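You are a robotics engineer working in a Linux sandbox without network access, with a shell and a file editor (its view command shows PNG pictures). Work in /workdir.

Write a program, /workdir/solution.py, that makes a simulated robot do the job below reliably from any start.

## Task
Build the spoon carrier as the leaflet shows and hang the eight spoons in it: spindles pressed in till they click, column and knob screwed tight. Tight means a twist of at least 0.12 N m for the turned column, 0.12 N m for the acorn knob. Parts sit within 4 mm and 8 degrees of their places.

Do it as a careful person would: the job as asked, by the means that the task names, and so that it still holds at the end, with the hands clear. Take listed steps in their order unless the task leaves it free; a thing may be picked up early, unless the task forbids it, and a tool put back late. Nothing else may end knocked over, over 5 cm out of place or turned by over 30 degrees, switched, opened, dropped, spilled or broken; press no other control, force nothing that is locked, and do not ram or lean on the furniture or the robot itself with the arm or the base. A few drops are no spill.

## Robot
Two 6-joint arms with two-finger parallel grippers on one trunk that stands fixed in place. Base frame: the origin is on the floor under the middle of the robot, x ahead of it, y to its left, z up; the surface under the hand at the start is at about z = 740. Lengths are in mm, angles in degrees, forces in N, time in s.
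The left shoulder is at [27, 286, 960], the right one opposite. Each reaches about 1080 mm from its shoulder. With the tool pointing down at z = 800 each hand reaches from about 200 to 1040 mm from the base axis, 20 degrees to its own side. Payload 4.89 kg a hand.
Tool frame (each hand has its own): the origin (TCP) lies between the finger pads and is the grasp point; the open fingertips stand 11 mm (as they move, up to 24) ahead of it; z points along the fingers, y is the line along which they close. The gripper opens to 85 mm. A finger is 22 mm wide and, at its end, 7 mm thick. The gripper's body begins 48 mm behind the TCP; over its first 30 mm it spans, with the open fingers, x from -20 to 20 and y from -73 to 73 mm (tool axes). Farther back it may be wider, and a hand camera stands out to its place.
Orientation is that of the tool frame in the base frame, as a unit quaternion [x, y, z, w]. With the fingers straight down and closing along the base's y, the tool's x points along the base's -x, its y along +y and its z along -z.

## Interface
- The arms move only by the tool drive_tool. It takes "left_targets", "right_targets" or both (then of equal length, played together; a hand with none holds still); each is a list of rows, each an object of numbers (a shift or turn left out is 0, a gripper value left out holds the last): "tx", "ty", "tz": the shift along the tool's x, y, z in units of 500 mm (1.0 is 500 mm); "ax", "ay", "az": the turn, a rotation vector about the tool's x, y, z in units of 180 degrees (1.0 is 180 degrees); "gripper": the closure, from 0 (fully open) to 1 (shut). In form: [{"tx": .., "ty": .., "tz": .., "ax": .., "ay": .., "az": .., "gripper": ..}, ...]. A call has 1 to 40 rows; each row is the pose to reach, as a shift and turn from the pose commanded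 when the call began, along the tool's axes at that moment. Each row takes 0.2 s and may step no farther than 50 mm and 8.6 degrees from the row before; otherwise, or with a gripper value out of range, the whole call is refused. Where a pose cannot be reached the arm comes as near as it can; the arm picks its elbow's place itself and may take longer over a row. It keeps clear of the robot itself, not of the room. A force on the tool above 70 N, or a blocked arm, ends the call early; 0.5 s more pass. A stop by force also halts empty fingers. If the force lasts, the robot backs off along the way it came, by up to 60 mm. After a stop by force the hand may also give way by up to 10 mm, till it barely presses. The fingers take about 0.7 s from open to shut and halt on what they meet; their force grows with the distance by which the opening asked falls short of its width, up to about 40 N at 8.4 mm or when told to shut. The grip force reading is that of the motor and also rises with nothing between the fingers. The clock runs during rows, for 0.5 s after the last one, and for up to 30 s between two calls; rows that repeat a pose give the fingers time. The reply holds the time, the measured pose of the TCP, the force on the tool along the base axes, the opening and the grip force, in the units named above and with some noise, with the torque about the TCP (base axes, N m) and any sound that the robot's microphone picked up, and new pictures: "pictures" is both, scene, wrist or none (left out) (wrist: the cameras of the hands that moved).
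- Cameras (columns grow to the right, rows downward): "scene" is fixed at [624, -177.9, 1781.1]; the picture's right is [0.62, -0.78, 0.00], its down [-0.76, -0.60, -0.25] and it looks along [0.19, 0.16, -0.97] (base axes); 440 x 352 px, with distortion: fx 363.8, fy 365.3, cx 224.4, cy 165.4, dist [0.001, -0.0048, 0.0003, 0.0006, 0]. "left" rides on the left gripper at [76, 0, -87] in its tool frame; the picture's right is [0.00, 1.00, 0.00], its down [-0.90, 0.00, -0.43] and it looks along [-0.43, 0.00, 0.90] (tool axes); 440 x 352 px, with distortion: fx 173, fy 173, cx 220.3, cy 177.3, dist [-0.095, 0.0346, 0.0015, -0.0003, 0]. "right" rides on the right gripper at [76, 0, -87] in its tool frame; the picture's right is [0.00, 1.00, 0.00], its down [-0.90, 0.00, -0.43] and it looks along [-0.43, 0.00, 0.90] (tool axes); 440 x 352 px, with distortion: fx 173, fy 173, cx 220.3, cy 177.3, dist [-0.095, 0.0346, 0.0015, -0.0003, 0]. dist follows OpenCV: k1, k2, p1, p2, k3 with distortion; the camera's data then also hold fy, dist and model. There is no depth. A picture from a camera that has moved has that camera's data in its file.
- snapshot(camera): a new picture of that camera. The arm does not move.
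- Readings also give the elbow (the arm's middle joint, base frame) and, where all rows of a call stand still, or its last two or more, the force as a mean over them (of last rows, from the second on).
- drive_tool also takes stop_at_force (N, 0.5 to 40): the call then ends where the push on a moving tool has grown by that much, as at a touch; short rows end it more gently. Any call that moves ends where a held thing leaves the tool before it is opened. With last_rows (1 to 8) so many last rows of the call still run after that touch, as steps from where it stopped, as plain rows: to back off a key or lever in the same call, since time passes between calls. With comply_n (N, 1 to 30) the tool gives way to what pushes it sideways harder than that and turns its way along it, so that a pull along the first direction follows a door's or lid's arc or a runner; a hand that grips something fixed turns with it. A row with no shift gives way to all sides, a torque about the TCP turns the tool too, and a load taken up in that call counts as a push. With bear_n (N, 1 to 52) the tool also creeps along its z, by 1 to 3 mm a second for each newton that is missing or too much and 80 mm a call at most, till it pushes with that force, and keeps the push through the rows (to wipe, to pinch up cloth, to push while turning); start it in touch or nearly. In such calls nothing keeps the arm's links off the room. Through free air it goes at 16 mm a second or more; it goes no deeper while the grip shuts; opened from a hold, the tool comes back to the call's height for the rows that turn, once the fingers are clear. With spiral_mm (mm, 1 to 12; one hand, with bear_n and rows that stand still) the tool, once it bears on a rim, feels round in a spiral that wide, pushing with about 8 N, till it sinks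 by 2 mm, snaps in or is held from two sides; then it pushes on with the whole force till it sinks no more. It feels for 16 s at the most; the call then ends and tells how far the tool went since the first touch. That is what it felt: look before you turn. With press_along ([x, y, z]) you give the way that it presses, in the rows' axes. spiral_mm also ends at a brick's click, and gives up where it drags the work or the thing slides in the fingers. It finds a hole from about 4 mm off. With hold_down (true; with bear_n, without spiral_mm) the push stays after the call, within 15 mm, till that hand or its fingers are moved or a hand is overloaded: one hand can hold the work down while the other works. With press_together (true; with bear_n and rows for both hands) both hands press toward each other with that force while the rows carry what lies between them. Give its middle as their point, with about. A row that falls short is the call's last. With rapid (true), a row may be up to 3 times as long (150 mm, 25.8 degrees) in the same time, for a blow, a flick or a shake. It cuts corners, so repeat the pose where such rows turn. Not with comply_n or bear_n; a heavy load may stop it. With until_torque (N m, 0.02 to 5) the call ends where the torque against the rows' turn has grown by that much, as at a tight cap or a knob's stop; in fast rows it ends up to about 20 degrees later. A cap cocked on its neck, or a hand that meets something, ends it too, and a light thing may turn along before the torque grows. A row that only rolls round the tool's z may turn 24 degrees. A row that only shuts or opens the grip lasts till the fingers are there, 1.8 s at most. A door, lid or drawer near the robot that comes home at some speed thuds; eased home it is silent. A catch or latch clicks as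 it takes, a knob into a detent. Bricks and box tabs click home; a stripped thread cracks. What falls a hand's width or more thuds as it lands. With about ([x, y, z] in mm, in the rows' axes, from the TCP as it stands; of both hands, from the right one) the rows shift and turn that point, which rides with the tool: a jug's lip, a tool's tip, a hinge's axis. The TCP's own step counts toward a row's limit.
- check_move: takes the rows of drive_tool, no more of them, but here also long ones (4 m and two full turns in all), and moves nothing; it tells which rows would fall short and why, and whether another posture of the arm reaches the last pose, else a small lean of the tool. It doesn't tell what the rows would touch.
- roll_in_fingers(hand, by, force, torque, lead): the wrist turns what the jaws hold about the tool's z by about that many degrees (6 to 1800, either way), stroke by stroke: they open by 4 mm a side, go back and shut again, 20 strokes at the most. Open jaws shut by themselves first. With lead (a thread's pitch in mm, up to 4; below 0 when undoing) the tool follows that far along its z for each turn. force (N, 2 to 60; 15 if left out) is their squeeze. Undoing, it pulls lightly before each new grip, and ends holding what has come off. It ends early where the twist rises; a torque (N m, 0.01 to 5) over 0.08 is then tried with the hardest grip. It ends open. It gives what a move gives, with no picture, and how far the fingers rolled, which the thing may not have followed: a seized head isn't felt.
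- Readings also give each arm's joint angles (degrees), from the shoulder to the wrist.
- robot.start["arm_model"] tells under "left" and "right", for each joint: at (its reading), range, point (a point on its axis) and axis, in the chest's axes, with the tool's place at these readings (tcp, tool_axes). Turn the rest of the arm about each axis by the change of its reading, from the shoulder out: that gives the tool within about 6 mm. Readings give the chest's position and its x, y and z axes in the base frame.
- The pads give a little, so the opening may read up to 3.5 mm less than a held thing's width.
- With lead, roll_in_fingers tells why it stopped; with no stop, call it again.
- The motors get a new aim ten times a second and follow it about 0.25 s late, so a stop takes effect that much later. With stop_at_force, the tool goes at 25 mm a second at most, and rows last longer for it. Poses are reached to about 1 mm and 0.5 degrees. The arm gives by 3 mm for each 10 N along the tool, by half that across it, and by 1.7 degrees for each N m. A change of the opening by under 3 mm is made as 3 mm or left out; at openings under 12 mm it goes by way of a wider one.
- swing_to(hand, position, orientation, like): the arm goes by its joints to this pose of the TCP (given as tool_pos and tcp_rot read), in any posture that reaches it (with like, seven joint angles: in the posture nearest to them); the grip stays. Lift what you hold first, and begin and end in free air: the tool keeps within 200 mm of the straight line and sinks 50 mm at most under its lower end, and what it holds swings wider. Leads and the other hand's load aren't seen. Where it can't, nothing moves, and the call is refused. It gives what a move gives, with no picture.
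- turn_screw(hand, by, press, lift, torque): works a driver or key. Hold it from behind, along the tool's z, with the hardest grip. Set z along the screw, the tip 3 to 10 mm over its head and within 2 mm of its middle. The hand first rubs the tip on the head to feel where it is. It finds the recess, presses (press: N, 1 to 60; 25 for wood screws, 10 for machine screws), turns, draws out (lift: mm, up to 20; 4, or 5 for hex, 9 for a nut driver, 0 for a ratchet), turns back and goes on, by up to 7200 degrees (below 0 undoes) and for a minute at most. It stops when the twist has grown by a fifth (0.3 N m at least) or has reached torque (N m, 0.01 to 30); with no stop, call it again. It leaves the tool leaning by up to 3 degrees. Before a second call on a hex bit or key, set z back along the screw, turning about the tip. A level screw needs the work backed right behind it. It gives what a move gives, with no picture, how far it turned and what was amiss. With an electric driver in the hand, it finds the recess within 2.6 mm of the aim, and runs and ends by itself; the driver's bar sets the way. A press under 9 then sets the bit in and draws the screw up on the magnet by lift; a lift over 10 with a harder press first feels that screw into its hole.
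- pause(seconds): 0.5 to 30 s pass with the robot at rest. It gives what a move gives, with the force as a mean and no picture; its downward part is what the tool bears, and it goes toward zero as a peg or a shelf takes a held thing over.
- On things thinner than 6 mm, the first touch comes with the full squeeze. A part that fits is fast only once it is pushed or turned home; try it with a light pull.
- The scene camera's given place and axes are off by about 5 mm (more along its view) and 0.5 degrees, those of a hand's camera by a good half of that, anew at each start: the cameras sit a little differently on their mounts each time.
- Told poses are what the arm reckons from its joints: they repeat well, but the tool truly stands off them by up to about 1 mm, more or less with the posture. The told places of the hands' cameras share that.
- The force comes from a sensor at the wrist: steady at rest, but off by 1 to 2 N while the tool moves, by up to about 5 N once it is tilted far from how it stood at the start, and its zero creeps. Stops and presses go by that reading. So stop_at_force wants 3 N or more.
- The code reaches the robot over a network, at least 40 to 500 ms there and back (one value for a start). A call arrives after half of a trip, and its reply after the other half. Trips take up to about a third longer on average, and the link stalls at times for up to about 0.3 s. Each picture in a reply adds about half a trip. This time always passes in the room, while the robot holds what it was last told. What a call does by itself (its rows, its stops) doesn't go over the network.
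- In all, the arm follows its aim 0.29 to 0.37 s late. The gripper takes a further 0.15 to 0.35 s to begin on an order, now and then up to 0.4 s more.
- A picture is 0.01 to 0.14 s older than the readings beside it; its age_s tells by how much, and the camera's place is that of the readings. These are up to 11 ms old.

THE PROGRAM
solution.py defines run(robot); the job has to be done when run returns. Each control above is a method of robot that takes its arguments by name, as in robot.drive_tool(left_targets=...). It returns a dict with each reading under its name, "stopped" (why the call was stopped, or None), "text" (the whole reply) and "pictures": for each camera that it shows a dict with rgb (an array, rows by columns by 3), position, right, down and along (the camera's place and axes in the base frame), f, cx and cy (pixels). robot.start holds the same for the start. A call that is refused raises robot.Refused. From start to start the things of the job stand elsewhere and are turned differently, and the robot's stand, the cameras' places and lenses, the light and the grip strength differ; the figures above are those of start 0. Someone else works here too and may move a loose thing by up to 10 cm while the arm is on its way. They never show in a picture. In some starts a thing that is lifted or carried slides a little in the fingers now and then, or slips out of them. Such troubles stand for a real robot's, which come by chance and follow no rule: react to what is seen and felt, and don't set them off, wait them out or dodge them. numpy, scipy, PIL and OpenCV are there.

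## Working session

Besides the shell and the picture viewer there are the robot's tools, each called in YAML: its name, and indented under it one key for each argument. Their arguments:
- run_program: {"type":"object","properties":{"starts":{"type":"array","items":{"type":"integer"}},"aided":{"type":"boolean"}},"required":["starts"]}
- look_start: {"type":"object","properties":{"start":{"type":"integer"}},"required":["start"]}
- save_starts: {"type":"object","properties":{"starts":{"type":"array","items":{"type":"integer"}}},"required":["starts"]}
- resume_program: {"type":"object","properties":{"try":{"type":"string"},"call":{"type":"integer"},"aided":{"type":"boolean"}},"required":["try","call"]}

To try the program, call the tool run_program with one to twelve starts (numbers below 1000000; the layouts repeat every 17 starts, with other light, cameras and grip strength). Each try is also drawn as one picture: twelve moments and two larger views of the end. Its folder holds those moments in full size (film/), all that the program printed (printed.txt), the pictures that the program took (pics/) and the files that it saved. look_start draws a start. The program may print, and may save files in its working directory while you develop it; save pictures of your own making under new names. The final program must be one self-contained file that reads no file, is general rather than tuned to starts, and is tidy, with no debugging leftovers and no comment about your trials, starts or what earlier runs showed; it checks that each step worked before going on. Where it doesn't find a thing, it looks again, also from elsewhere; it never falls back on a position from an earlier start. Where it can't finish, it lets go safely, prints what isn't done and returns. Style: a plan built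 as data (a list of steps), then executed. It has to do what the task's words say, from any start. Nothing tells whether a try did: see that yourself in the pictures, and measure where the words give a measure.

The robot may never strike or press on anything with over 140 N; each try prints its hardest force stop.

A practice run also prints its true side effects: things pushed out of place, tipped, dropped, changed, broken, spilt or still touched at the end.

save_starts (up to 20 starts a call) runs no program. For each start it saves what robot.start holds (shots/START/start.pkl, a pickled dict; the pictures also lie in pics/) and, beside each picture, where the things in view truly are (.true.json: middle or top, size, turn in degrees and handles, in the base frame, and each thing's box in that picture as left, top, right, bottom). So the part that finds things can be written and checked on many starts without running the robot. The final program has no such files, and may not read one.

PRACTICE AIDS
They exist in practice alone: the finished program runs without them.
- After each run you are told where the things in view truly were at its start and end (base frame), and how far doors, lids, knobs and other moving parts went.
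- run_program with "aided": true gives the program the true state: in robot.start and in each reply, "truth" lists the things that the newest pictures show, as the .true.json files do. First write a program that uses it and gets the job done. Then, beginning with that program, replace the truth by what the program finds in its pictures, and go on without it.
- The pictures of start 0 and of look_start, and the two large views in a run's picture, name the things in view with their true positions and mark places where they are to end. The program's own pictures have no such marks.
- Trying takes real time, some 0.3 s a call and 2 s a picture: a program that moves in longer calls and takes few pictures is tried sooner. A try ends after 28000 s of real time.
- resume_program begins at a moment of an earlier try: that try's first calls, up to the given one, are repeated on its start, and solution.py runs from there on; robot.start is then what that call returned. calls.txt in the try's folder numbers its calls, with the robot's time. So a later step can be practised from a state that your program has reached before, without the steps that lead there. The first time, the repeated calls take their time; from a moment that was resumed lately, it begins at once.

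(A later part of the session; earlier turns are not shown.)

```bash
cd /workdir; cat src/c_view.py src/d_parts.py
```

```text
# ---------------------------------------------------------------- pictures

AREA = (560.0, 1240.0, -720.0, 780.0)
BURNT = 250  # From this value on, a colour channel counts as overexposed.


def blur(image, sigma):
    return cv2.GaussianBlur(image, (0, 0), sigma) if sigma > 0.3 else image


def lookup(image, uv):
    """The image's values at pixel positions of any shape; zero outside."""
    flat = np.ascontiguousarray(uv, np.float32).reshape(-1, uv.shape[-2], 2)
    values = cv2.remap(image, flat, None, cv2.INTER_LINEAR)
    return values.reshape(uv.shape[:-1] + image.shape[2:])


def plane(area, height, cell):
    """The points of a level raster: rows along x, columns along y."""
    x, y = np.meshgrid(np.arange(*area[:2], cell), np.arange(*area[2:], cell), indexing="ij")
    return np.stack([x, y, np.full_like(x, height)], -1)


def table_colour(colours, guess=None):
    """The commonest of the colours; with a guess, the nearest common tint, as bright as the guess."""
    tints = unit(colours[colours.max(1) < BURNT])
    if guess is None:
        tint = tints[20 * cKDTree(tints).query_ball_point(tints[::20], 0.012, return_length=True).argmax()]
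        guess = tint * np.median((colours / tint).max(1))
    tint = unit(guess)
    for _ in range(8):
        alike = tints[norm(tints - tint) < 0.034]
        tint = unit(np.median(alike, 0)) if len(alike) > 30 else tint
    return tint * norm(guess)


class View:
    """One picture of a hand camera, as maps of how much each pixel looks like a material."""

    def __init__(self, picture, tool, gap, trim, colour):
        self.picture, self.tool, self.gap = picture, tool, gap
        self.rgb = picture["rgb"].astype(np.float32)
        self.set_trim(trim)
        fingers = self.silhouette([apply(tool, piece) for piece in finger_pieces(gap)])
        self.open = 1 - cv2.dilate(fingers, np.ones((5, 5) if trim.any() else (13, 13)))
        uv = self.project(plane((640, 1080, -650, 700), TABLE, 10))
        self.colours = lookup(self.rgb, uv)[lookup(self.open, uv) > 0.9]
        even = self.rgb / table_colour(self.colours, colour).astype(np.float32)
        # Where wood is overexposed, its other channels stand in; the yellow woods are the first to lose their green.
        burnt, peak = self.rgb > BURNT, even.max(2, keepdims=True)
        wood = ~burnt.all(2, keepdims=True) & (peak < 1.32)
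        even = np.where(burnt & wood, peak + np.float32(0.2) * burnt[..., 1:2], even)
        grey = even.mean(2)
        light = blur(grey * self.open, 5) / (blur(self.open, 5) + 1e-3) + 0.077
        red, yellow = (even[..., 0] - even[..., 1]) / light, (even[..., 1] - even[..., 2]) / light
        bright = grey / light - 1
        self.grey = grey
        self.maps = {
            "walnut": np.clip((red - 0.6 * yellow) / 0.17, -0.3, 1),
            "boxwood": np.clip((yellow - 1.3 * red + 4 * (red + 0.2).clip(None, 0) - 0.02) / 0.22, -0.3, 1),
            "pine": np.clip((yellow - 0.5 * red + 0.15 * bright) / 0.13, -0.3, 1),
            "cherry": np.clip((red + yellow) / 0.3, -0.3, 1),
            "paper": np.clip(-(red + yellow) / 0.3, 0, 1),
            "brass": np.clip((blur(yellow - 0.5 * red, 0.8) - blur(yellow - 0.5 * red, 3.5)) / 0.12, -0.3, 1.5),
            "table": 1 - np.clip(np.hypot(blur(red, 1), blur(yellow, 1)) / 0.07 - 1.2, 0, 1),
        }

    def set_trim(self, trim):
        """Corrects the camera's told pose by a shift and a turn in its own axes."""
        told = pose(self.picture["position"],
                    np.transpose([self.picture[k] for k in ("right", "down", "along")]))
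        self.camera = told @ pose(trim[:3]) @ spin(trim[3:])
        self.eye = at(self.camera)

    def project(self, points):
        p = self.picture
        q = (points - self.eye) @ self.camera[:3, :3]
        depth = np.maximum(q[..., 2], 0.4 * np.hypot(q[..., 0], q[..., 1]) + 1e-6)
        x, y = q[..., 0] / depth, q[..., 1] / depth
        r2 = x * x + y * y
        k1, k2, p1, p2, k3 = p["dist"]
        gain = np.maximum(1 + r2 * (k1 + r2 * (k2 + r2 * k3)), 0.7)
        return np.stack([p["cx"] + p["f"] * (x * gain + 2 * p1 * x * y + p2 * (r2 + 2 * x * x)),
                         p["cy"] + p["fy"] * (y * gain + 2 * p2 * x * y + p1 * (r2 + 2 * y * y))], -1)

    def silhouette(self, pieces, zoom=1):
        mask = np.zeros(np.multiply(self.rgb.shape[:2], zoom), np.float32)
        for piece in pieces:
            corners = ((self.project(piece) + 0.5) * zoom - 0.5) * 16
            cv2.fillConvexPoly(mask, cv2.convexHull(corners.round().astype(np.int32)), 1, shift=4)
        return mask

    def without(self, things):
        """The same picture with the things blanked out."""
        view = copy.copy(self)
        hidden = self.silhouette([piece for thing in things for piece in moved(thing.kind.pieces, thing.pose)])
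        view.open = self.open * (1 - cv2.dilate(hidden, np.ones((5, 5))))
        return view

    def outline(self, pieces):
        """Samples of a body's outline: the body's point, the pixels from it to the edge, the edge's normal."""
        zoom = 3
        mask = self.silhouette(pieces, zoom).astype(np.uint8)
        points, pixels, normals = np.concatenate(pieces), [np.zeros((0, 2))], [np.zeros((0, 2))]
        loops = [c[:, 0] for c in cv2.findContours(mask, cv2.RETR_EXTERNAL, cv2.CHAIN_APPROX_NONE)[0]]
        stride = max(3, sum(map(len, loops)) // 140)
        for loop in loops:
            along = unit(np.roll(loop, -4, 0) - np.roll(loop, 4, 0))[::stride]
            pixels.append((loop[::stride] + 0.5) / zoom - 0.5)
            normals.append(along[:, ::-1] * [-1, 1])
        pixels, normals = np.concatenate(pixels), np.concatenate(normals)
        projected = self.project(points)
        nearest = cKDTree(projected).query(pixels)[1]
        return points[nearest], pixels - projected[nearest], normals


def calibrate(views):
    """Finds how a hand camera sits on its mount: the table's grain must coincide in all its views."""
    cell, tile, search = 2.0, 32, 8
    raster = plane(AREA, TABLE, cell)
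    trim = np.zeros(6)
    for _ in range(2):
        grains = []
        for view in views:
            view.set_trim(trim)
            uv = view.project(raster)
            steep = unit(view.eye - raster)[..., 2] > 0.62
            bare = (lookup(view.maps["table"] * view.open, uv) > 0.7) & steep
            bare = cv2.erode(bare.astype(np.float32), np.ones((5, 5)))
            shade = np.log(lookup(view.grey, uv) + 0.077)
            grain = blur(shade, 0.9) - blur(shade * bare, 3.5) / (blur(bare, 3.5) + 1e-4)
            grains.append((np.tanh(grain / 0.04) * bare, bare))
        matches = []
        corners = grid(*[np.arange(search, n - tile - search, tile * 3 // 4) for n in raster.shape[:2]])
        for (a, b), (i, j) in itertools.product(itertools.combinations(range(len(views)), 2), zip(*corners)):
            patch = np.s_[i:i + tile, j:j + tile]
            if (grains[a][1][patch] * grains[b][1][patch]).mean() < 0.6:
                continue
            around = grains[b][0][i - search:i + tile + search, j - search:j + tile + search]
            likeness = cv2.matchTemplate(around, grains[a][0][patch], cv2.TM_CCOEFF_NORMED)
            _, best, _, (col, row) = cv2.minMaxLoc(likeness)
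            if best < 0.5 or not (0 < row < 2 * search and 0 < col < 2 * search):
                continue
            c = likeness[row - 1:row + 2, col - 1:col + 2]
            cross = (c[0, 2] + c[2, 0] - c[0, 0] - c[2, 2]) / 4
            curve = np.array([[2 * best - c[0, 1] - c[2, 1], cross], [cross, 2 * best - c[1, 0] - c[1, 2]]])
            if np.linalg.eigvalsh(curve)[0] < 0.005:
                continue
            offset = np.linalg.solve(curve, [(c[2, 1] - c[0, 1]) / 2, (c[1, 2] - c[1, 0]) / 2])
            middle = raster[i + tile // 2, j + tile // 2]
            other = middle + np.append(offset + [row - search, col - search], 0) * cell
            matches.append((a, b, middle, other, np.linalg.cholesky(curve / (1.1 - best)).T))
        if len(matches) < 25:
            raise Trouble("too little of the table was seen to calibrate a camera")
        first, second, here, there, weight = map(np.array, zip(*matches))
        cameras = np.array([view.camera for view in views])
        told = cameras @ inverse(pose(trim[:3]) @ spin(trim[3:]))
        rays = [apply(inverse(cameras[k]), p[:, None])[:, 0] for k, p in ((first, here), (second, there))]

        def mismatch(guess):
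            ends = []
            for k, ray in zip((first, second), rays):
                camera = (told @ pose(guess[:3]) @ spin(guess[3:]))[k]
                way = (camera[:, :3, :3] @ ray[..., None])[..., 0]
                ends.append(at(camera) + way * ((TABLE - at(camera)[:, 2]) / way[:, 2])[:, None])
            return np.r_[(weight @ (ends[0] - ends[1])[:, :2, None]).ravel(), guess * ([0.1] * 3 + [1] * 3)]

        trim = least_squares(mismatch, trim, loss="cauchy", f_scale=0.5).x
    for view in views:
        view.set_trim(trim)
    return trim


# ---------------------------------------------------------------- the things

@dataclass
class Layer:
    """What is seen of one material: the outline of convex pieces, or small spots."""
    material: str
    pieces: list = field(default_factory=list)
    spots: np.ndarray = None
    weight: float = 1.0


@dataclass
class Grasp:
    """The tool's pose in a part's frame, the width gripped and the opening to come with.

    Only a firm grasp will do for setting the part into the carrier.
    """
    pose: np.ndarray
    width: float
    opening: float
    cost: float = 0
    firm: bool = True


@dataclass(eq=False)
class Kind:
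    """A sort of thing.

    solids: upright blocks that contain it (half length, half width, radius around them, bottom, top; x, y if not 0).
    slack: how far a fit may shift and turn it at rest; sure: the score from which it counts as seen.
    rests: its poses above a point of the table; period: the turn after which it looks the same (0: any).
    """
    name: str
    layers: list
    solids: list
    slack: tuple
    sure: float
    rests: list = field(default_factory=lambda: [pose()])
    period: float = 0
    grasps: list = field(default_factory=list)

    def __post_init__(self):
        self.material = self.layers[0].material
        self.pieces = [piece for layer in self.layers for piece in layer.pieces]
        points = np.concatenate(self.pieces)
        self.points = points[np.unique((points // 11).astype(int), axis=0, return_index=True)[1]]
        self.length = points[:, 2].max()
        self.middle = shift(Z, self.length / 2)
        self.size = norm(points - at(self.middle)).max()
        self.slender = self.length > 2 * norm(points[:, :2]).max()
        self.turns = turn(Z, np.arange(0, 360, self.period or 15))


@dataclass(eq=False)
class Thing:
    """A thing where it was last known to be; one that stands in another moves with it."""
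    kind: Kind
    local: np.ndarray
    holder: object = None
    lost: bool = False
    pressed: bool = False
    drags: int = 0
    seen_by: set = field(default_factory=set)

    @property
    def pose(self):
        return self.local if self.holder is None else self.holder.pose @ self.local

    @property
    def middle(self):
        return at(self.pose @ self.kind.middle)

    @property
    def root(self):
        return self.holder.root if isinstance(self.holder, Thing) else self

    def put(self, T, holder=None, lost=False):
        self.local, self.holder, self.lost = T if holder is None else inverse(holder.pose) @ T, holder, lost


@dataclass(eq=False)
class Seat:
    """A place for a part in a holder, or on the table if there is none.

    The part comes in from rise above it, can first touch at depth above it, and is in within play of it.
    Once let go, it slides on down by sink.
    """
    holder: Thing
    local: np.ndarray
    rise: float = 40
    depth: float = 8
    play: float = 20
    sink: float = 0

    @property
    def pose(self):
        return self.local if self.holder is None else self.holder.pose @ self.local

    @property
    def in_carrier(self):
        return self.holder is not None and self.holder.root.kind is FOOT


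def distance(things, points, far):
    """From each point to the nearest of the things, up to far."""
    flat = points.reshape(-1, 3)
    out, far = np.full(len(flat), np.inf), np.broadcast_to(far, points.shape[:-1]).ravel()
    low = flat[:, 2] - far
    for thing in things:
        T = thing.pose
        near = np.flatnonzero(low < apply(T, thing.kind.points)[:, 2].max() + 10)
        near = near[norm(flat[near] - thing.middle) < thing.kind.size + far[near]]
        if not len(near):
            continue
        local = (flat[near] - at(T)) @ T[:3, :3]
        for length, width, radius, bottom, top, *centre in thing.kind.solids:
            beside = (norm((np.abs(local[:, :2] - (centre or 0)) - (length, width)).clip(0)) - radius).clip(0)
            over = np.maximum(bottom - local[:, 2], local[:, 2] - top).clip(0)
            out[near] = np.minimum(out[near], np.hypot(beside, over))
    return np.minimum(out, far).reshape(points.shape[:-1])


def lathe(*profile, squash=1.0):
    """The convex pieces of a turned body from its (height, radius) pairs."""
    count = 4 * int(max(4, max(r for _, r in profile) / 6))
    return [np.concatenate([ring(r, s, count) for s, r in np.linspace(a, b, 2 + int(abs(b[0] - a[0]) / 12))])
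            * [squash, 1, 1] for a, b in zip(profile, profile[1:])]


def slab(xs, ys, zs):
    """A box as one convex piece, with points along its edges."""
    limits = (xs, ys, zs)
    return [np.concatenate([corners(*[np.linspace(*r, 2 + int((r[1] - r[0]) / 10)) if i == k else r
                                      for i, r in enumerate(limits)]) for k in range(3)])]


def moved(pieces, *poses):
    return [apply(T, piece) for T in poses for piece in pieces]


def circles(radii, height, start):
    return np.concatenate([ring(r, height, 8, start) for r in radii])


def lying(height, length):
    """The rest of a thing on its side, with its -x up."""
    return shift(Z, height) @ turn(Y, 90) @ shift(Z, -length / 2)


def grasp(tilt, height, width, ahead, aside=0, room=16, **more):
    """The part's axis, at height, passes through (aside, 0, ahead) of a tool that leans from it by tilt."""
    return Grasp(shift(Z, height) @ turn(Y, tilt) @ DOWN @ pose((-aside, 0, -ahead)), width, width + room, **more)


def side_grasps(height, width, depth, cost, firm=False):
    """Grasps of a lying part with fingers that reach only depth below its axis, if need be with their corners."""
    holds = []
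    for tilt, sign in itertools.product((35, 46, 58, 72, 88, 108, 128, 145), (-1, 1)):
        sine, cosine = np.sin(np.radians(tilt)), np.cos(np.radians(tilt))
        aside = max(11 - (depth - min(0.6 * depth, 3) * sine) / abs(cosine), 0)
        ahead = fingertip(width) - (depth - (11 - aside) * abs(cosine)) / sine
        holds.append(grasp(tilt * sign, height, width, ahead, aside * np.sign(sign * cosine), room=10 + depth / 2,
                           cost=cost + abs(tilt - 55) / 30 + aside / 4, firm=firm))
    return holds


def askew(holds, height, angle):
    """The same grasps of a lying part, turned either way about the vertical."""
    turns = shift(Z, height) @ turn(X, [-angle, angle]) @ shift(Z, -height)
    return [replace(hold, pose=T @ hold.pose, cost=hold.cost + 8) for hold in holds for T in turns]


def either_way(holds):
    """The grasps, and the same ones with the hand's camera on the other side."""
    return holds + [replace(hold, pose=hold.pose @ turn(Z, 180), cost=hold.cost + 4) for hold in holds]


def hub_grasps(*tilts):
    return [grasp(t, 12 + abs(t) / 33, 30, 23.7, -np.clip(t / 2, -9, 9), cost=abs(t - tilts[0]) / 15) for t in tilts]


FOOT = Kind(
    "foot",
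    [Layer("walnut", lathe((7.5, 58.6), (12.5, 58.6)) + lathe((12.5, 20), (36, 20))),
     Layer("paper", lathe((36, 4), (52, 4)), weight=0.5)],
    solids=[(0, 0, 62, 0, 14), (0, 0, 20, 0, 36), (0, 0, 4, 0, 52)], slack=(4, 4, 0, 0, 0, 0), sure=0.27,
    grasps=[grasp(t, 29, 40, 12, -4 * np.sign(t), room=20, cost=abs(t) / 30) for t in (0, 15, 28, 40, -15, -28)])

COLUMN = Kind(
    "column",
    [Layer("walnut", lathe((0, 15), (9, 15), (15, 11), (22, 12.5), (31, 13.3), (40, 12.8), (52, 10.5), (62, 9.5),
                           (66, 11), (68, 10), (76, 15), (79, 15), (79, 7), (141, 7), (141, 5.2), (162, 5.2))),
     Layer("paper", lathe((162, 4), (177, 4)), weight=0.2)],
    solids=[(0, 0, 15, 0, 79), (0, 0, 7, 79, 141), (0, 0, 5, 141, 177)], slack=(12, 4, 5, 0, 5, 4), sure=0.22,
    rests=[lying(15, 177), lying(28, 177)],  # On the table, or across one of the discs.
    grasps=[hold for height, width, cost in ((34, 27, 0), (102, 14, 1), (152, 10.5, 6), (170, 9, 8), (6, 30, 6))
            for depth in (12.5, 7.5)
            for hold in side_grasps(height, width, depth, cost + 0.5 * (12.5 - depth), firm=height == 34)])

SLOTTED = Kind(
    "slotted wheel",
    [Layer("walnut", lathe((0, 82.5), (10, 82.5)) + lathe((10, 15), (22, 15))),
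     Layer("brass", spots=circles((60, 68, 76), 10.5, 22.5))],
    solids=[(0, 0, 83, 0, 10), (0, 0, 15, 0, 22)], slack=(4, 4, 0, 0, 0, 7), sure=0.33, period=45,
    grasps=hub_grasps(33, 27, 42, 0))

SMALL = Kind(
    "small wheel",
    [Layer("walnut", lathe((0, 52), (10, 52)) + lathe((10, 15), (22, 15))),
     Layer("brass", spots=circles((28, 44), 10.5, 0))],
    solids=[(0, 0, 52, 0, 10), (0, 0, 15, 0, 22)], slack=(4, 4, 0, 0, 0, 7), sure=0.33, period=45,
    grasps=hub_grasps(0, 14, 28, -14))

SPINDLE = Kind(
    "spindle",
    [Layer("boxwood", lathe((0, 4.5), (10, 4.5), (10, 6.5), (14, 5.5), (24, 7), (38, 4.5), (44, 6.5), (48, 4.5),
                            (52, 6.2), (58, 6.2), (61, 5), (61, 3.1), (66, 3.1), (69, 1.5)))],
    solids=[(0, 0, 6.5, 0, 61), (0, 0, 3, 61, 69)], slack=(4, 3, 0, 0, 0, 7), sure=0.21, rests=[lying(7, 69)],
    grasps=[grasp(t, 52, 12.5, 12.5, room=10, cost=abs(t) / 20) for t in (0, -10, 10, -20, 20, -30)]
    + side_grasps(50, 12.5, 5.5, 1) + side_grasps(24, 14, 5.5, 2) + side_grasps(10, 13, 5.5, 5)
    + [Grasp(shift(Z, 34.5) @ turn(X, 90) @ pose((aside, 0, 4.5 - fingertip(68))), 68, 80, 10 + abs(aside) / 3, False)
       for aside in (0, -7, 7)])

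KNOB = Kind(
    "knob",
    [Layer("boxwood", lathe((0, 12), (4, 12), (4, 8.5), (6, 8.5), (12.5, 13.5), (21.5, 13.5), (30, 8.8), (34, 2),
                            (38, 2)))],
    solids=[(0, 0, 13.6, 0, 29), (0, 0, 6, 29, 38)], slack=(4, 4, 0, 0, 0, 15), sure=0.22,
    rests=[pose(), lying(13.3, 38)],
    grasps=[grasp(t, 17, 27, 15, cost=abs(t) / 15) for t in (0, 15, -15)]
    + side_grasps(17, 27, 11.5, 0) + side_grasps(17, 27, 7, 3) + askew(side_grasps(17, 27, 8, 3), 17, 20))

BOWL = np.concatenate([ring(r, 0, 20)[:, [2, 0, 1]] * (1, 16.2, 21.8) + (8.2 * np.sqrt(1 - r * r) - 5.7, 0, 108.7)
                       for r in (1, 0.85, 0.55)])

# The hollow faces the spoon's -x. Fingers slide off the bowl's back, so they take the bowl only from that side.
SPOON = Kind(
    "spoon",
    [Layer("boxwood", slab((-2.3, 2.3), (-6.3, 6.3), (1, 86)) + slab((-2.3, 2.3), (-10.5, 10.5), (86, 90)) + [BOWL])],
    solids=[(0, 4, 2.4, 0, 86), (0, 12, 4.1, 86, 130, -1.7, 0)], slack=(5, 3, 0, 0, 0, 4), sure=0.24, period=360,
    rests=[lying(2.5, 130), shift(Z, 4.3) @ turn(Y, -1.5) @ lying(0, 130) @ turn(Z, 180)],
    grasps=either_way([grasp(t, 108, 31, 12, 2, room=13, cost=abs(t + 5) / 20) for t in (-5, 6, -14, -22, -30, -38)]
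                      + [replace(hold, pose=shift(X, -4.5) @ hold.pose)
                         for hold in side_grasps(109, 31, 6, 2, firm=True) if hold.pose[0, 2] > 0]
                      + side_grasps(20, 12.5, 2, 3) + side_grasps(66, 12.5, 2, 3)))

BLOCK = Kind(
    "spindle block", [Layer("pine", slab((-120, 120), (-41.5, 41.5), (0, 15.5)))],
    solids=[(120, 42, 0, 0, 16), (0, 0, 5, 0, 28, -80, 0)], slack=(4, 4, 0, 0, 0, 3), sure=0.22, period=180)

RACK = Kind(
    "spoon rack",
    [Layer("cherry", slab((-48, 48), (-120.3, 120.3), (0, 109)) + slab((-55.5, 55.5), (-120.3, 120.3), (0, 10)))],
    solids=[(49, 121, 0, 0, 109), (56, 121, 0, 0, 10)], slack=(4, 4, 0, 0, 0, 3), sure=0.17, period=180)

LEAFLET = Kind(
    "leaflet",
    [Layer("paper", slab((0, 3), (-210, 210), (0, 40)), weight=0.3),
     Layer("paper", slab((0, 3), (-210, 210), (0, 300)))],
    solids=[(4, 212, 0, 0, 310)], slack=(5, 35, 0, 0, 0, 2), sure=0.2, rests=[turn(Y, 30)], period=180)

DISCS = (FOOT, SLOTTED, SMALL)

# Grasps of mounted parts. The column's top is too thin to be twisted tight by, so its belly is taken for that.
FROM_ABOVE = {COLUMN: grasp(0, 135, 14, 14, room=20), KNOB: KNOB.grasps[0]}
BY_THE_BELLY = grasp(62, 33, 26.5, 10, room=20)
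# Fingers around a spindle's pin push on its shoulder and can't slide down.
BY_THE_PIN = [grasp(t, 62.5, 6.2, fingertip(6.2), room=14, cost=abs(t) / 5) for t in (0, -10, 10, -20, 20)]
EIGHTHS = np.arange(8) * 45.0

# For each part: its holder in the carrier, its seats there, and their rise, depth and play.
ASSEMBLY = {
    COLUMN: (FOOT, [shift(Z, 41)], 32, 11, 4),
    SLOTTED: (FOOT, [shift(Z, 114.5)], 120, 98, 14),
    SPINDLE: (SLOTTED, pose(ring(41.5, 0, 8, 22.5)), 86, 10, 4.5),
    SMALL: (SLOTTED, [shift(Z, 61)], 60, 37, 4),
    KNOB: (FOOT, [shift(Z, 207)], 28, 6, 3),
    SPOON: (SLOTTED, turn(Z, EIGHTHS) @ pose((-68.3, 0, -76)), 106, 86, 15),
}

# The same for the parts that come standing in a holder; a spoon's hollow faces its -x.
SUPPLY = {
    SPINDLE: (BLOCK, pose(corners([-15, 23, 61, 99], [-21, 21], [7])), 82, 9, 4),
    SPOON: (RACK, pose(corners([-26.5, 29.5], [-84, -28, 28, 84], [24])), 108, 85, 15),
}
```

```bash
cd /workdir; cat src/e_fit.py src/f_plan.py
```

```text
# ---------------------------------------------------------------- finding and measuring

def in_sight(view, points, others):
    """Which of the points none of the other things hides."""
    rays = points[:, None] + unit(view.eye - points)[:, None] * np.arange(4, 130, 5)[:, None]
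    return distance(others, rays, 1).min(1) > 0


def fit(layers, start, views, spread, about, others=()):
    """Moves a model till its outlines and studs lie on the pictures; returns its pose and a score.

    spread holds the uncertainty of the three shifts and three turns in the frame about.
    """
    spread = np.array(spread, float)
    free = spread > 0
    mean, cover = np.zeros(free.sum()), np.eye(free.sum())

    def poses(guesses):
        full = np.zeros((len(guesses), 6))
        full[:, free] = guesses * spread[free]
        return about @ pose(full[:, :3]) @ spin(full[:, 3:]) @ inverse(about) @ start

    for sigma, reach in ((2.2, 2.4), (1.2, 1.5), (0.7, 1.1)):
        now, probes = poses(mean[None])[0], []
        for view, layer in itertools.product(views, layers):
            if layer.pieces:
                points, offsets, normals = view.outline(moved(layer.pieces, now))
            else:
                points, offsets, normals = apply(now, layer.spots), np.zeros((len(layer.spots), 2)), None
            if not len(points):
                continue
            seen = (lookup(view.open, (view.project(points) + offsets)[None])[0] > 0.9) & in_sight(view, points, others)
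            if seen.sum() >= 4:
                probes.append((view, blur(view.maps[layer.material], sigma if layer.pieces else sigma - 0.6),
                               apply(inverse(now), points[seen]), offsets[seen],
                               None if normals is None else normals[seen] * reach, layer.weight * seen.mean()))
        if not probes:
            return start, 0.0
        evidence = sum(probe[-1] for probe in probes)

        def score(guesses):
            total, candidates = 0, poses(guesses)
            for view, image, points, offsets, across, weight in probes:
                uv = view.project(apply(candidates, points)) + offsets
                value = lookup(image, uv) if across is None else lookup(image, uv - across) - lookup(image, uv + across)
                total = total + weight * value.mean(1)
            return total / evidence

        for _ in range(6):
            guesses = RANDOM.multivariate_normal(mean, cover, 50 * len(mean))
            best = guesses[np.argsort(0.004 * dot(guesses, guesses) - score(guesses))[:6 * len(mean)]]
            cover = 0.3 * cover + 0.7 * (best - mean).T @ (best - mean) / len(best)
            mean = best.mean(0)
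        cover = 2 * cover + 0.002 * np.eye(len(mean))
    return poses(mean[None])[0], float(score(mean[None])[0]) * min(1, evidence / (0.4 * min(len(views), 4)))


def upright(T):
    return slant(T[..., :3, 2]) < 45


def fit_level(kind, start, views, others):
    """Fits a thing that rests on a level surface."""
    level = pose(at(start @ kind.middle)) @ turn(Z, bearing(start[:3, 1]) - 90)
    return fit(kind.layers, start, views, kind.slack, level, others)


def fit_freely(kind, start, views, others):
    """Fits a thing that may lie or lean in any way."""
    spread = (3, 3, 7, 5, 5, 20 * bool(kind.period)) if kind.slender else (8, 8, 12, 8, 8, 7 * bool(kind.period))
    return fit(kind.layers, start, views, spread, start @ kind.middle, others)


def level_map(views, material, raster):
    """How much each point of a raster looks like a material, over all views that show it."""
    total = weight = 0
    for view in views:
        uv = view.project(raster)
        share = lookup(view.open, uv) * unit(view.eye - raster)[..., 2] ** 6
        total, weight = total + share * lookup(view.maps[material], uv), weight + share
    return (total / (weight + 0.02)).astype(np.float32)


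def template(pieces, half, cell, rim):
    """Weights that compare a body, seen from above, with a rim around it."""
    inside = np.zeros((2 * half + 1,) * 2, np.uint8)
    for piece in pieces:
        hull = cv2.convexHull(((piece[:, 1::-1] / cell + half) * 16).round().astype(np.int32))
        cv2.fillConvexPoly(inside, hull, 1, shift=4)
    depth, away = (cv2.distanceTransform(mask, cv2.DIST_L2, 3) * cell for mask in (inside, 1 - inside))
    band, border = (depth > 0) & (depth < 4 * rim), (away > 0) & (away < rim)
    return (band / band.sum() - border / border.sum()).astype(np.float32)


def search(kind, views, others, area, rests, family=()):
    """The likeliest pose of a thing that rests within an area of the table, and its score."""
    cell, rim = (2.0, 7) if kind.material == "boxwood" else (3.0, 9)
    distinct = ({"walnut", "boxwood"}, {"walnut", "pine"})
    alike = [thing for thing in others if {kind.material, thing.kind.material} not in distinct]
    bare = [view.without(alike) for view in views]
    guesses = []
    for rest in rests:
        pieces = moved(kind.layers[0].pieces, rest)
        half = int((norm(np.concatenate(pieces)[:, :2]).max() + rim) / cell) + 2
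        level = 0 if kind is LEAFLET else pieces[0][:, 2].max() if upright(rest) else at(rest)[2]
        raster = plane(np.add(area, np.multiply([-1, 1, -1, 1], half * cell)), TABLE + level, cell)
        image = level_map(bare, kind.material, raster)
        period = kind.period if upright(rest) else 360
        yaws = np.zeros(1) if period < 90 else np.arange(-period / 2, period / 2, max(3, 200 / half))
        scores = np.array([cv2.matchTemplate(image, template(moved(pieces, turn(Z, yaw)), half, cell, rim),
                                             cv2.TM_CCORR) for yaw in yaws])
        nudges = turn(Z, [-15, 0, 15]) if period == 45 else shift(X, [-20, 0, 20]) if kind is COLUMN else [pose()]
        for _ in range(4):
            k, i, j = np.unravel_index(scores.argmax(), scores.shape)
            place = pose(raster[i + half, j + half] - level * Z) @ turn(Z, yaws[k])
            guesses += [(scores[k, i, j], place @ nudge @ rest) for nudge in nudges]
            similar = np.abs(wrap(yaws - yaws[k], max(period, 90))) < 40
            scores[similar, max(i - 10, 0):i + 11, max(j - 10, 0):j + 11] = -1
    best = max(score for score, _ in guesses)
    fits = [fit_level(kind, T, views, [*others, *family]) + (score,)
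            for score, T in guesses if score >= min(best, 0.6 * best)]
    return max(fits, key=lambda f: f[1] + f[2] / 2)[:2]


def rods(kind, views, area):
    """Guesses for a slender thing in any pose: straight runs in space that show its material in all views."""
    cell = 3.0 if area[3] - area[2] < 400 else 5.0
    space = np.array([plane(area, TABLE + height, cell) for height in np.arange(3, 210, cell)])
    total, weight = 0, 0.7
    for view in views:
        width = int(45 * view.picture["f"] / (view.eye[2] - TABLE)) | 1
        narrow = cv2.morphologyEx(blur(view.maps[kind.material].clip(0), 1), cv2.MORPH_TOPHAT, np.ones((width, width)))
        uv = view.project(space)
        total, weight = total + lookup(narrow * view.open, uv), weight + lookup(view.open, uv)
    volume = total / weight
    middles = space.reshape(-1, 3)[np.argsort(volume, None)[-2400::4]]
    heading, lean = grid(np.arange(0, 360, 7.5), np.arange(0, 91, 10))
    frames = turn(Z, heading) @ turn(Y, lean)
    along = np.linspace(-0.45, 0.45, 9)[:, None] * kind.length * frames[:, None, :3, 2]
    cells = ((middles[:, None, None] + along - space[0, 0, 0]) / cell)[..., [2, 0, 1]]
    scores = map_coordinates(volume, np.moveaxis(cells, -1, 0), order=0).mean(-1)
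    guesses = []
    for _ in range(3):
        i, k = np.unravel_index(scores.argmax(), scores.shape)
        rolls = (0, 60, 120) if kind.period else (0,)
        guesses += [pose(middles[i]) @ frames[k] @ turn(Y, end) @ turn(Z, roll) @ inverse(kind.middle)
                    for end in (0, 180) for roll in rolls]
        scores[norm(middles - middles[i]) < kind.length / 6] = -1
    return guesses


def filled(kind, T, views, others):
    """The share of a thing's axis that shows its material."""
    axis = apply(T, np.outer(np.linspace(0.06, 0.88, 12) * kind.length, Z))
    shown = seen = 0
    for view in views:
        uv = view.project(axis)[None]
        visible = in_sight(view, axis, others) * lookup(view.open, uv)[0]
        shown += visible @ (lookup(blur(view.maps[kind.material], 0.8), uv)[0] / 0.2).clip(0, 1)
        seen += visible.sum()
    return shown / max(seen, 12)


def front_edge(views, things):
    """A frame on the table's front edge, its x pointing onto the table."""
    cell = 4.0
    raster = plane((500, 760, -500, 500), TABLE, cell)
    step = np.diff(blur(level_map([view.without(things) for view in views], "table", raster), 1.5), axis=0)
    xs, slopes = grid(np.arange(540, 720, 2.0), np.linspace(-0.2, 0.2, 41))
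    rows = (xs[:, None] + slopes[:, None] * raster[0, :, 1] - raster[0, 0, 0]) / cell - 0.5
    best = lookup(step, np.stack(np.broadcast_arrays(np.arange(step.shape[1]), rows), -1)).sum(1).argmax()
    return pose((xs[best], 0, TABLE)) @ turn(Z, -np.degrees(np.arctan(slopes[best])))


# ---------------------------------------------------------------- planning

BACK_OFF = 45.0
REGRASP = 3.0


class World:
    """What is known of the table: its things, its front edge and where the carrier is to stand."""

    def __init__(self):
        self.things, self.front, self.site = [], None, None

    def all(self, kind):
        return [thing for thing in self.things if thing.kind is kind]

    def one(self, kind):
        return self.all(kind)[0]

    def mounted(self, kind):
        return [thing for thing in self.all(kind) if thing.holder is self.one(ASSEMBLY[kind][0])]

    def carrier(self):
        """The part by which the carrier is best seen from above."""
        return self.one(SLOTTED if self.mounted(SLOTTED) else FOOT)

    def update(self, thing, T):
        """Takes over a measured pose; the foot follows the wheel that stands over it."""
        if thing.holder is not None:
            thing.holder.put(pose((at(T) - at(thing.pose)) * (1, 1, 0)) @ thing.holder.pose)
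        if upright(T) and upright(thing.pose):
            period = thing.kind.period or 1
            T = T @ turn(Z, period * round(bearing((inverse(T) @ thing.pose)[:3, 0]) / period))
        thing.put(T, thing.holder, thing.lost)

    def seats(self, table, kind):
        """The empty seats for a kind of part, out of ASSEMBLY or SUPPLY."""
        holder, places, *lengths = table[kind]
        taken = [at(part.local) for part in self.all(kind) if part.holder is self.one(holder)]
        return [Seat(self.one(holder), local, *lengths) for local in places
                if all(norm(place - at(local)) > 12 for place in taken)]

    def without(self, *things):
        return [thing for thing in self.things if thing not in things]

    def inland(self, points):
        """How far each point lies behind the table's front edge."""
        return (points - at(self.front)) @ self.front[:3, 0]

    def room(self, tools, links, gap, but=(), load=None, far=30.0):
        """For each tool pose: the room between arm and things, and that over the table."""
        spheres = hand_spheres(gap)
        if load is not None:
            points = apply(load.local, load.kind.points)
            spheres, but = np.r_[spheres, np.c_[points, np.full(len(points), 2)]], (*but, load)
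        centres = np.concatenate([apply(tools, spheres[:, :3]), links], -2)
        radii = np.r_[spheres[:, 3], np.full(links.shape[-2], LINK_RADIUS)]
        room = distance(self.without(*but), centres, radii + far) - radii
        return room.min(-1), (centres[..., 2] - radii).min(-1) - TABLE

    def price(self, hand, tools, gap, but=(), load=None, wanted=10.0):
        """The cost of each series of tool poses; endless where one is out of reach or touches something."""
        stand = posture(hand, tools)
        cost = np.full(len(tools), np.inf)
        able = stand.possible.all(1) & (np.ptp(stand.roll, axis=1) < 90)
        if able.any():
            room, height = (a.min(1) for a in self.room(tools[able], stand.links[able], gap, but, load, wanted))
            ease = stand.strain[able].max(1) + np.abs(stand.roll[able, 0]) / 300
            cost[able] = np.where((room > 0.8) & (height > 0.3), ease + 5 * (1 - room / wanted) ** 2, np.inf)
        return cost

    def route(self, hand, start, goal, gap, load=None):
        """Rows of tool poses that lead from start to goal through free air, with a load kept over the table."""
        ends = np.array([start, goal])
        stand = posture(hand, ends)
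        if not stand.possible[1]:
            raise Trouble("a pose is out of reach")
        at_ends = np.minimum(*self.room(ends, stand.links, gap, load=load))
        for margin, count, inland in ((24, 0, 70), (24, 160, 70), (14, 240, 40), (6, 500, 15), (4, 700, -200)):
            ways = [detour(hand, start, goal) for _ in range(count)] or [ends]
            for way in sorted(ways, key=lambda way: travelled(way).sum()):
                if not posture(hand, way[1:]).possible.all():
                    continue
                if load is not None and self.inland(at(way)).min() < min(*self.inland(at(ends)), inland):
                    continue
                legs = [between(hand, a, b, 7, 2.4) for a, b in zip(way, way[1:])]
                poses = np.concatenate([[start], *legs])
                gone = np.r_[0, travelled(poses).cumsum()]
                stand = posture(hand, poses)
                if not stand.possible[gone > 20].all() or np.abs(np.diff(stand.roll)).max() > 30:
                    continue
                room = np.minimum(*self.room(poses, stand.links, gap, load=load))
                need = np.minimum(at_ends[0] + 0.15 * gone, at_ends[1] + 0.15 * (gone[-1] - gone))
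                if (room > np.minimum(need - 1.5, margin)).all():
                    return thin(poses, room, np.cumsum([len(leg) for leg in legs]))
        raise Trouble("no free way was found")


def travelled(poses):
    """The length of each step between poses, a degree counting as 2 mm."""
    steps = inverse(poses[:-1]) @ poses[1:]
    return np.hypot(norm(at(steps)), 2 * norm(rotation_vector(steps)))


def detour(hand, start, goal):
    """A random way over one or two waypoints that lie higher or nearer to the robot."""
    shares = RANDOM.uniform(0, 1, 1) if RANDOM.random() < 0.3 else (RANDOM.uniform(-0.3, 0.4, 2) + (0, 0.9)).clip(0, 1)
    turned = np.sort(np.where(RANDOM.random(len(shares)) < 0.6, shares, RANDOM.random(len(shares))))
    points, top = between(hand, start, goal, shares=turned), RANDOM.uniform(800, 1130)
    for point, share in zip(points, shares):
        place = at(start) + share * (at(goal) - at(start))
        home = unit((shoulder(hand) - place) * (1, 1, 0))
        pull, stray, lean = RANDOM.random(3) < (0.4, 0.3, 0.3)
        place += pull * RANDOM.uniform(0, 160) * home + stray * RANDOM.normal(0, 70, 3)
        place[2] = max(place[2], top + RANDOM.normal(0, 20))
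        point[:] = pose(place, (turn(np.cross(Z, home), lean * RANDOM.uniform(0, 30)) @ point)[:3, :3])
    return np.array([start, *points, goal])


def thin(poses, room, stops):
    """Picks rows out of a fine path: shorter ones where there is little room, and a rest at each corner."""
    steps = inverse(poses[:-1]) @ poses[1:]
    shares = np.maximum(norm(at(steps)) / 43, norm(rotation_vector(steps)) / 7.6) / np.clip(room[1:] / 28, 0.35, 1)
    rows, filled = [], 0
    for i, share in enumerate(shares):
        if filled + share > 1 and filled:
            rows, filled = rows + [poses[i]], 0
        filled += share
        if i + 1 in stops:
            rows, filled = rows + [poses[i + 1]] * 2, 0
    return np.array(rows)


@dataclass
class Move:
    """One part brought to one seat: take and give are its turns about its own axis at the two ends."""
    hand: str
    part: Thing
    grasp: Grasp
    take: np.ndarray
    seat: Seat
    give: np.ndarray


def seat_of(part):
    """The place that a part is in now, as a seat."""
    in_hole = part.kind in SUPPLY and abs(part.pose[2, 2]) > 0.5
    return Seat(part.holder, part.local, *SUPPLY[part.kind][2:] if in_hole else ())


def handling(world, kind, seats, but, grasps=None, hands=HANDS):
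    """Costs and best turns, by hand, grasp and seat, of taking a part from a seat or setting it there."""
    grasps = grasps or kind.grasps
    parts = (np.array([seat.pose for seat in seats])[:, None] @ kind.turns).reshape(-1, 1, 4, 4)
    rises = np.repeat([seat.rise for seat in seats], len(kind.turns))
    exacting = np.repeat([seat.in_carrier for seat in seats], len(kind.turns))
    costs = np.full((len(hands), len(grasps), len(parts)), np.inf)
    for (i, hand), (j, hold) in itertools.product(enumerate(hands), enumerate(grasps)):
        tools = parts @ hold.pose
        able = np.flatnonzero((slant(-tools[:, 0, :3, 2]) < 95) & (np.abs(tools[:, 0, 2, 1]) < 0.6)
                              & (hold.firm | ~exacting))
        for gap in (hold.opening, hold.width):
            if len(able):
                poses = (tools[able] @ shift(Z, np.linspace(0, -BACK_OFF, 4)) if gap == hold.opening
                         else shift(Z, np.outer(rises[able], (0, 0.3, 0.65, 1))) @ tools[able])
                cost = world.price(hand, poses, gap, but)
                costs[i, j, able] = cost if gap == hold.opening else np.maximum(cost, costs[i, j, able])
                able = able[np.isfinite(cost)]
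        costs[i, j] += hold.cost / 2
    costs = costs.reshape(len(hands), len(grasps), len(seats), len(kind.turns))
    return costs.min(-1), costs.argmin(-1)


def free_spots(world, part, rest, count=30):
    """Seats on the bare table, near the carrier, for a part that rests in a given way."""
    x, y, yaw = grid(np.arange(670, 900, 25), np.arange(-500, 501, 25), [0] if upright(rest) else EIGHTHS)
    places = pose(np.stack([x, y, np.full(len(x), TABLE)], -1)) @ turn(Z, yaw) @ rest
    points = apply(places, part.kind.points)
    room = distance(world.without(part), points, 80).min(1)
    room = np.minimum(room, norm((points - world.site)[..., :2]).min(1) - 105)
    inland = world.inland(points).min(1)
    free = (room > 22) & (inland > 40)
    cost = (50 - room).clip(0) / 10 + (160 - inland).clip(0) / 50 + norm(at(places) - world.site) / 150
    cost += RANDOM.uniform(0, 2, len(cost))
    return [Seat(None, places[i]) for i in np.argsort(cost) if free[i]][:count]


def resting_places(world, part):
    """Seats where a part can wait: empty ones in the holder that it came in, and spots of the table."""
    seats = world.seats(SUPPLY, part.kind) if part.kind in SUPPLY else []
    if part.kind is SPOON:
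        sink = 40 * (part.pose[2, 0] > 0.5)  # One that lies on its face is held by the handle and goes in half way.
        seats = [Seat(seat.holder, shift(Z, sink) @ seat.local @ turn(Z, angle), seat.rise - sink, seat.depth - sink,
                      seat.play, sink) for seat in seats for angle in (0, 180)]
    rests = [rest for rest in part.kind.rests if at(rest)[2] < 20]
    return seats + [seat for rest in rests for seat in free_spots(world, part, rest)]


def plan_move(world, parts, seats, hand_in_use):
    """The next move that brings one of the parts to one of the seats, by way of resting places if need be."""
    kind, hands = parts[0].kind, list(HANDS)
    if not seats:
        raise Trouble(f"there is no free place for the {kind.name}")
    takes, take_turns = (np.concatenate(a, -1) for a in zip(*[handling(world, kind, [seat_of(p)], [p]) for p in parts]))
    takes += np.not_equal(hands, hand_in_use)[:, None, None]
    gives, give_turns = handling(world, kind, seats, parts if len(parts) == 1 else ())
    costs = takes[..., None] + gives[..., None, :]
    pairs = costs.min((0, 1))

    def remoteness(pair):
        hand = hands[costs[:, :, pair[0], pair[1]].min(1).argmin()]
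        return norm(at(seats[pair[1]].pose) - shoulder(hand))

    matched = [pair for pair in zip(*linear_sum_assignment(pairs.clip(0, 30) ** 2)) if pairs[pair] < np.inf]
    p, s = max(matched, key=remoteness) if matched else (takes.min((0, 1)).argmin(), 0)
    direct = costs[..., p, s]
    rests = resting_places(world, parts[p]) if direct.min() > 12 else []
    if rests:
        waits, wait_turns = handling(world, kind, rests, [parts[p]])
        finish = gives.min(-1, keepdims=True)
        for _ in range(3):
            onward = (waits + finish).min((0, 1)) + REGRASP
            finish = np.minimum(finish, (waits + onward).min(-1, keepdims=True))
        indirect = takes[..., p, None] + waits + onward
        if indirect.min() < direct.min():
            h, g, r = np.unravel_index(indirect.argmin(), indirect.shape)
            return Move(hands[h], parts[p], kind.grasps[g], kind.turns[take_turns[h, g, p]],
                        rests[r], kind.turns[wait_turns[h, g, r]])
    if not matched:
        return None
    h, g = np.unravel_index(direct.argmin(), direct.shape)
    return Move(hands[h], parts[p], kind.grasps[g], kind.turns[take_turns[h, g, p]],
                seats[s], kind.turns[give_turns[h, g, s]])


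def plan_turn(world, parts, seats, hand_in_use):
    """An angle by which to turn the carrier so that a hand gets one of the parts to one of its seats."""
    foot = world.one(FOOT)
    before = foot.local
    for angle in (-90, 90, -135):
        try:
            foot.local = before @ turn(Z, angle)
            if plan_move(world, parts, seats, hand_in_use):
                return angle
        finally:
            foot.local = before


def plan_drag(world, part):
    """A hand, its pose with the shut fingertips on a lying part, and a pull that brings the part into the open.

    The more often the part has been dragged, the more the choice is left to chance.
    """
    others, points, chance = world.without(part), apply(part.pose, part.kind.points), min(part.drags, 4)
    aside, length = grid(np.arange(0, 360, 22.5), (40, 80, 140))
    pulls = length[:, None] * turn(Z, bearing(part.pose[:3, 2]) + aside)[:, :3, 0]
    swept = points + pulls[:, None, None] * np.linspace(0, 1, 11)[:, None, None]
    caught = (distance(others, swept + 2 * Z, 1) == 0).mean(-1)
    ends = swept[:, -1]
    openness = np.min([distance(others, ends + height * Z, 110).mean(1) for height in (50, 105)], 0)
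    takes = handling(world, part.kind, [Seat(None, T) for T in pose(pulls) @ part.pose], [part])[0].min((0, 1))
    merit = openness / 12 - takes.clip(0, 20) / 2 - (length + ends[..., 0].max(1).clip(900)) / 50
    rolls_away = np.abs(np.sin(np.radians(aside))) * (not part.kind.period)
    merit += RANDOM.uniform(0, 1 + chance, len(pulls)) - 8 * rolls_away
    merit -= 30 * (caught.max(1) - caught[:, 0]) + (60 - world.inland(ends).min(1)).clip(0) / 3
    share, around, lean, roll = grid((0.15, 0.5, 0.8), np.arange(0, 360, 22.5), (0, 22, 42, 58), (0, 90, 180, 270))
    spots = apply(part.pose, np.outer(share * part.kind.length, Z))
    spots[:, 2] = [points[norm((points - spot)[:, :2]) < 14, 2].max(initial=spot[2]) for spot in spots]
    spots[:, :2] += RANDOM.uniform(-chance, chance, 2)
    edge = np.outer(np.where(roll % 180, 7, 11) * (lean > 0), X) + fingertip(0) * Z
    tools = pose(spots) @ turn(Z, around) @ turn(Y, lean) @ DOWN @ pose(edge * (1, 1, -1)) @ turn(Z, roll)
    options = []
    for hand in HANDS:
        cost = world.price(hand, tools[:, None] @ shift(Z, np.linspace(0, -BACK_OFF, 4)), 0, [part])
        cost += lean / 30 + np.abs(share - 0.5) * 2 + RANDOM.uniform(0, chance, len(cost))
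        for i in np.argsort(cost)[:min(40, np.isfinite(cost).sum())]:
            ways = pose(pulls[:, None] * np.linspace(0.2, 1, 5)[:, None]) @ tools[i]
            total = cost[i] + world.price(hand, ways, 0, [part]) / 2 - merit
            options.append((total.min(), hand, tools[i], pulls[total.argmin()]))
    if not any(np.isfinite(option[0]) for option in options):
        raise Trouble(f"no hand gets at the {part.kind.name}")
    return min(options, key=lambda option: option[0])[1:]


def in_the_way(world, places):
    """For each loose part: whether it lies too near to a carrier at each of the places."""
    needed = {COLUMN: 80, SLOTTED: 72, SMALL: 78, KNOB: 112}
    outlines = {part: apply(part.pose, part.kind.points) for part in world.things if part.kind in needed}
    return {part: norm((points - places[..., None, :])[..., :2]).min(-1) < needed[part.kind]
            for part, points in outlines.items()}


def choose_site(world):
    """A place for the carrier that both hands reach, clear of the holders and of as many parts as can be."""
    foot = world.one(FOOT)
    places = np.r_[[at(foot.pose)], corners(np.arange(660, 830, 8), np.arange(-240, 241, 8), [TABLE])]
    reach = np.max([norm((places - shoulder(hand))[:, :2]) for hand in HANDS], 0)
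    cost = ((reach - 770).clip(0) / 32) ** 2 + 1.0 * (np.arange(len(places)) > 0)
    cost += ((88 - world.inland(places)).clip(0) / 8) ** 2
    for kind, wanted in ((RACK, 165), (BLOCK, 150), (LEAFLET, 220)):
        cost += ((wanted - distance(world.all(kind), places + 5 * Z, wanted)) / 25) ** 2
    return places[(cost + 1.5 * sum(in_the_way(world, places).values())).argmin()]


def viewpoint(world, hand, now, thing, earlier=(), load=None):
    """A tool pose from which the hand's camera sees a thing well, and from another side than before."""
    target = thing.middle
    near = 150 + 0.55 * min(thing.kind.size, 130)
    around, lean, heading, far = grid(EIGHTHS, (6, 18, 30, 42), EIGHTHS, (near, near + 45, near + 100))
    rays = pose(target) @ turn(Z, around) @ turn(Y, lean) @ turn(Z, heading - around) @ DOWN @ shift(Z, -far)
    tools = rays @ turn(Y, 9) @ pose(-CAMERA)
    gaps = (85, 45, 0) if load is None else (30,)
    cost = np.max([world.price(hand, tools[:, None], gap, load=load, wanted=28) for gap in gaps], 0)
    cost += lean / 20 + (far - near) / 60
    sight = target + (at(rays) - target)[:, None] * np.linspace(0.05, 0.7, 14)[:, None]
    others = [other for other in world.without(load) if other.root is not thing.root]
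    cost += 5 * (1 - distance(others, sight, 25).min(1) / 25)
    for view in earlier:
        cost += 0.2 * (30 - np.degrees(np.arccos((rays[:, :3, 2] @ unit(target - view.eye)).clip(-1, 1)))).clip(0)
    cost += norm(at(tools) - at(now)) / 400 + norm(rotation_vector(inverse(now) @ tools)) / 100
    if not np.isfinite(cost.min()):
        raise Trouble(f"the {hand} hand can't get a look at the {thing.kind.name}")
    return tools[cost.argmin()]
```

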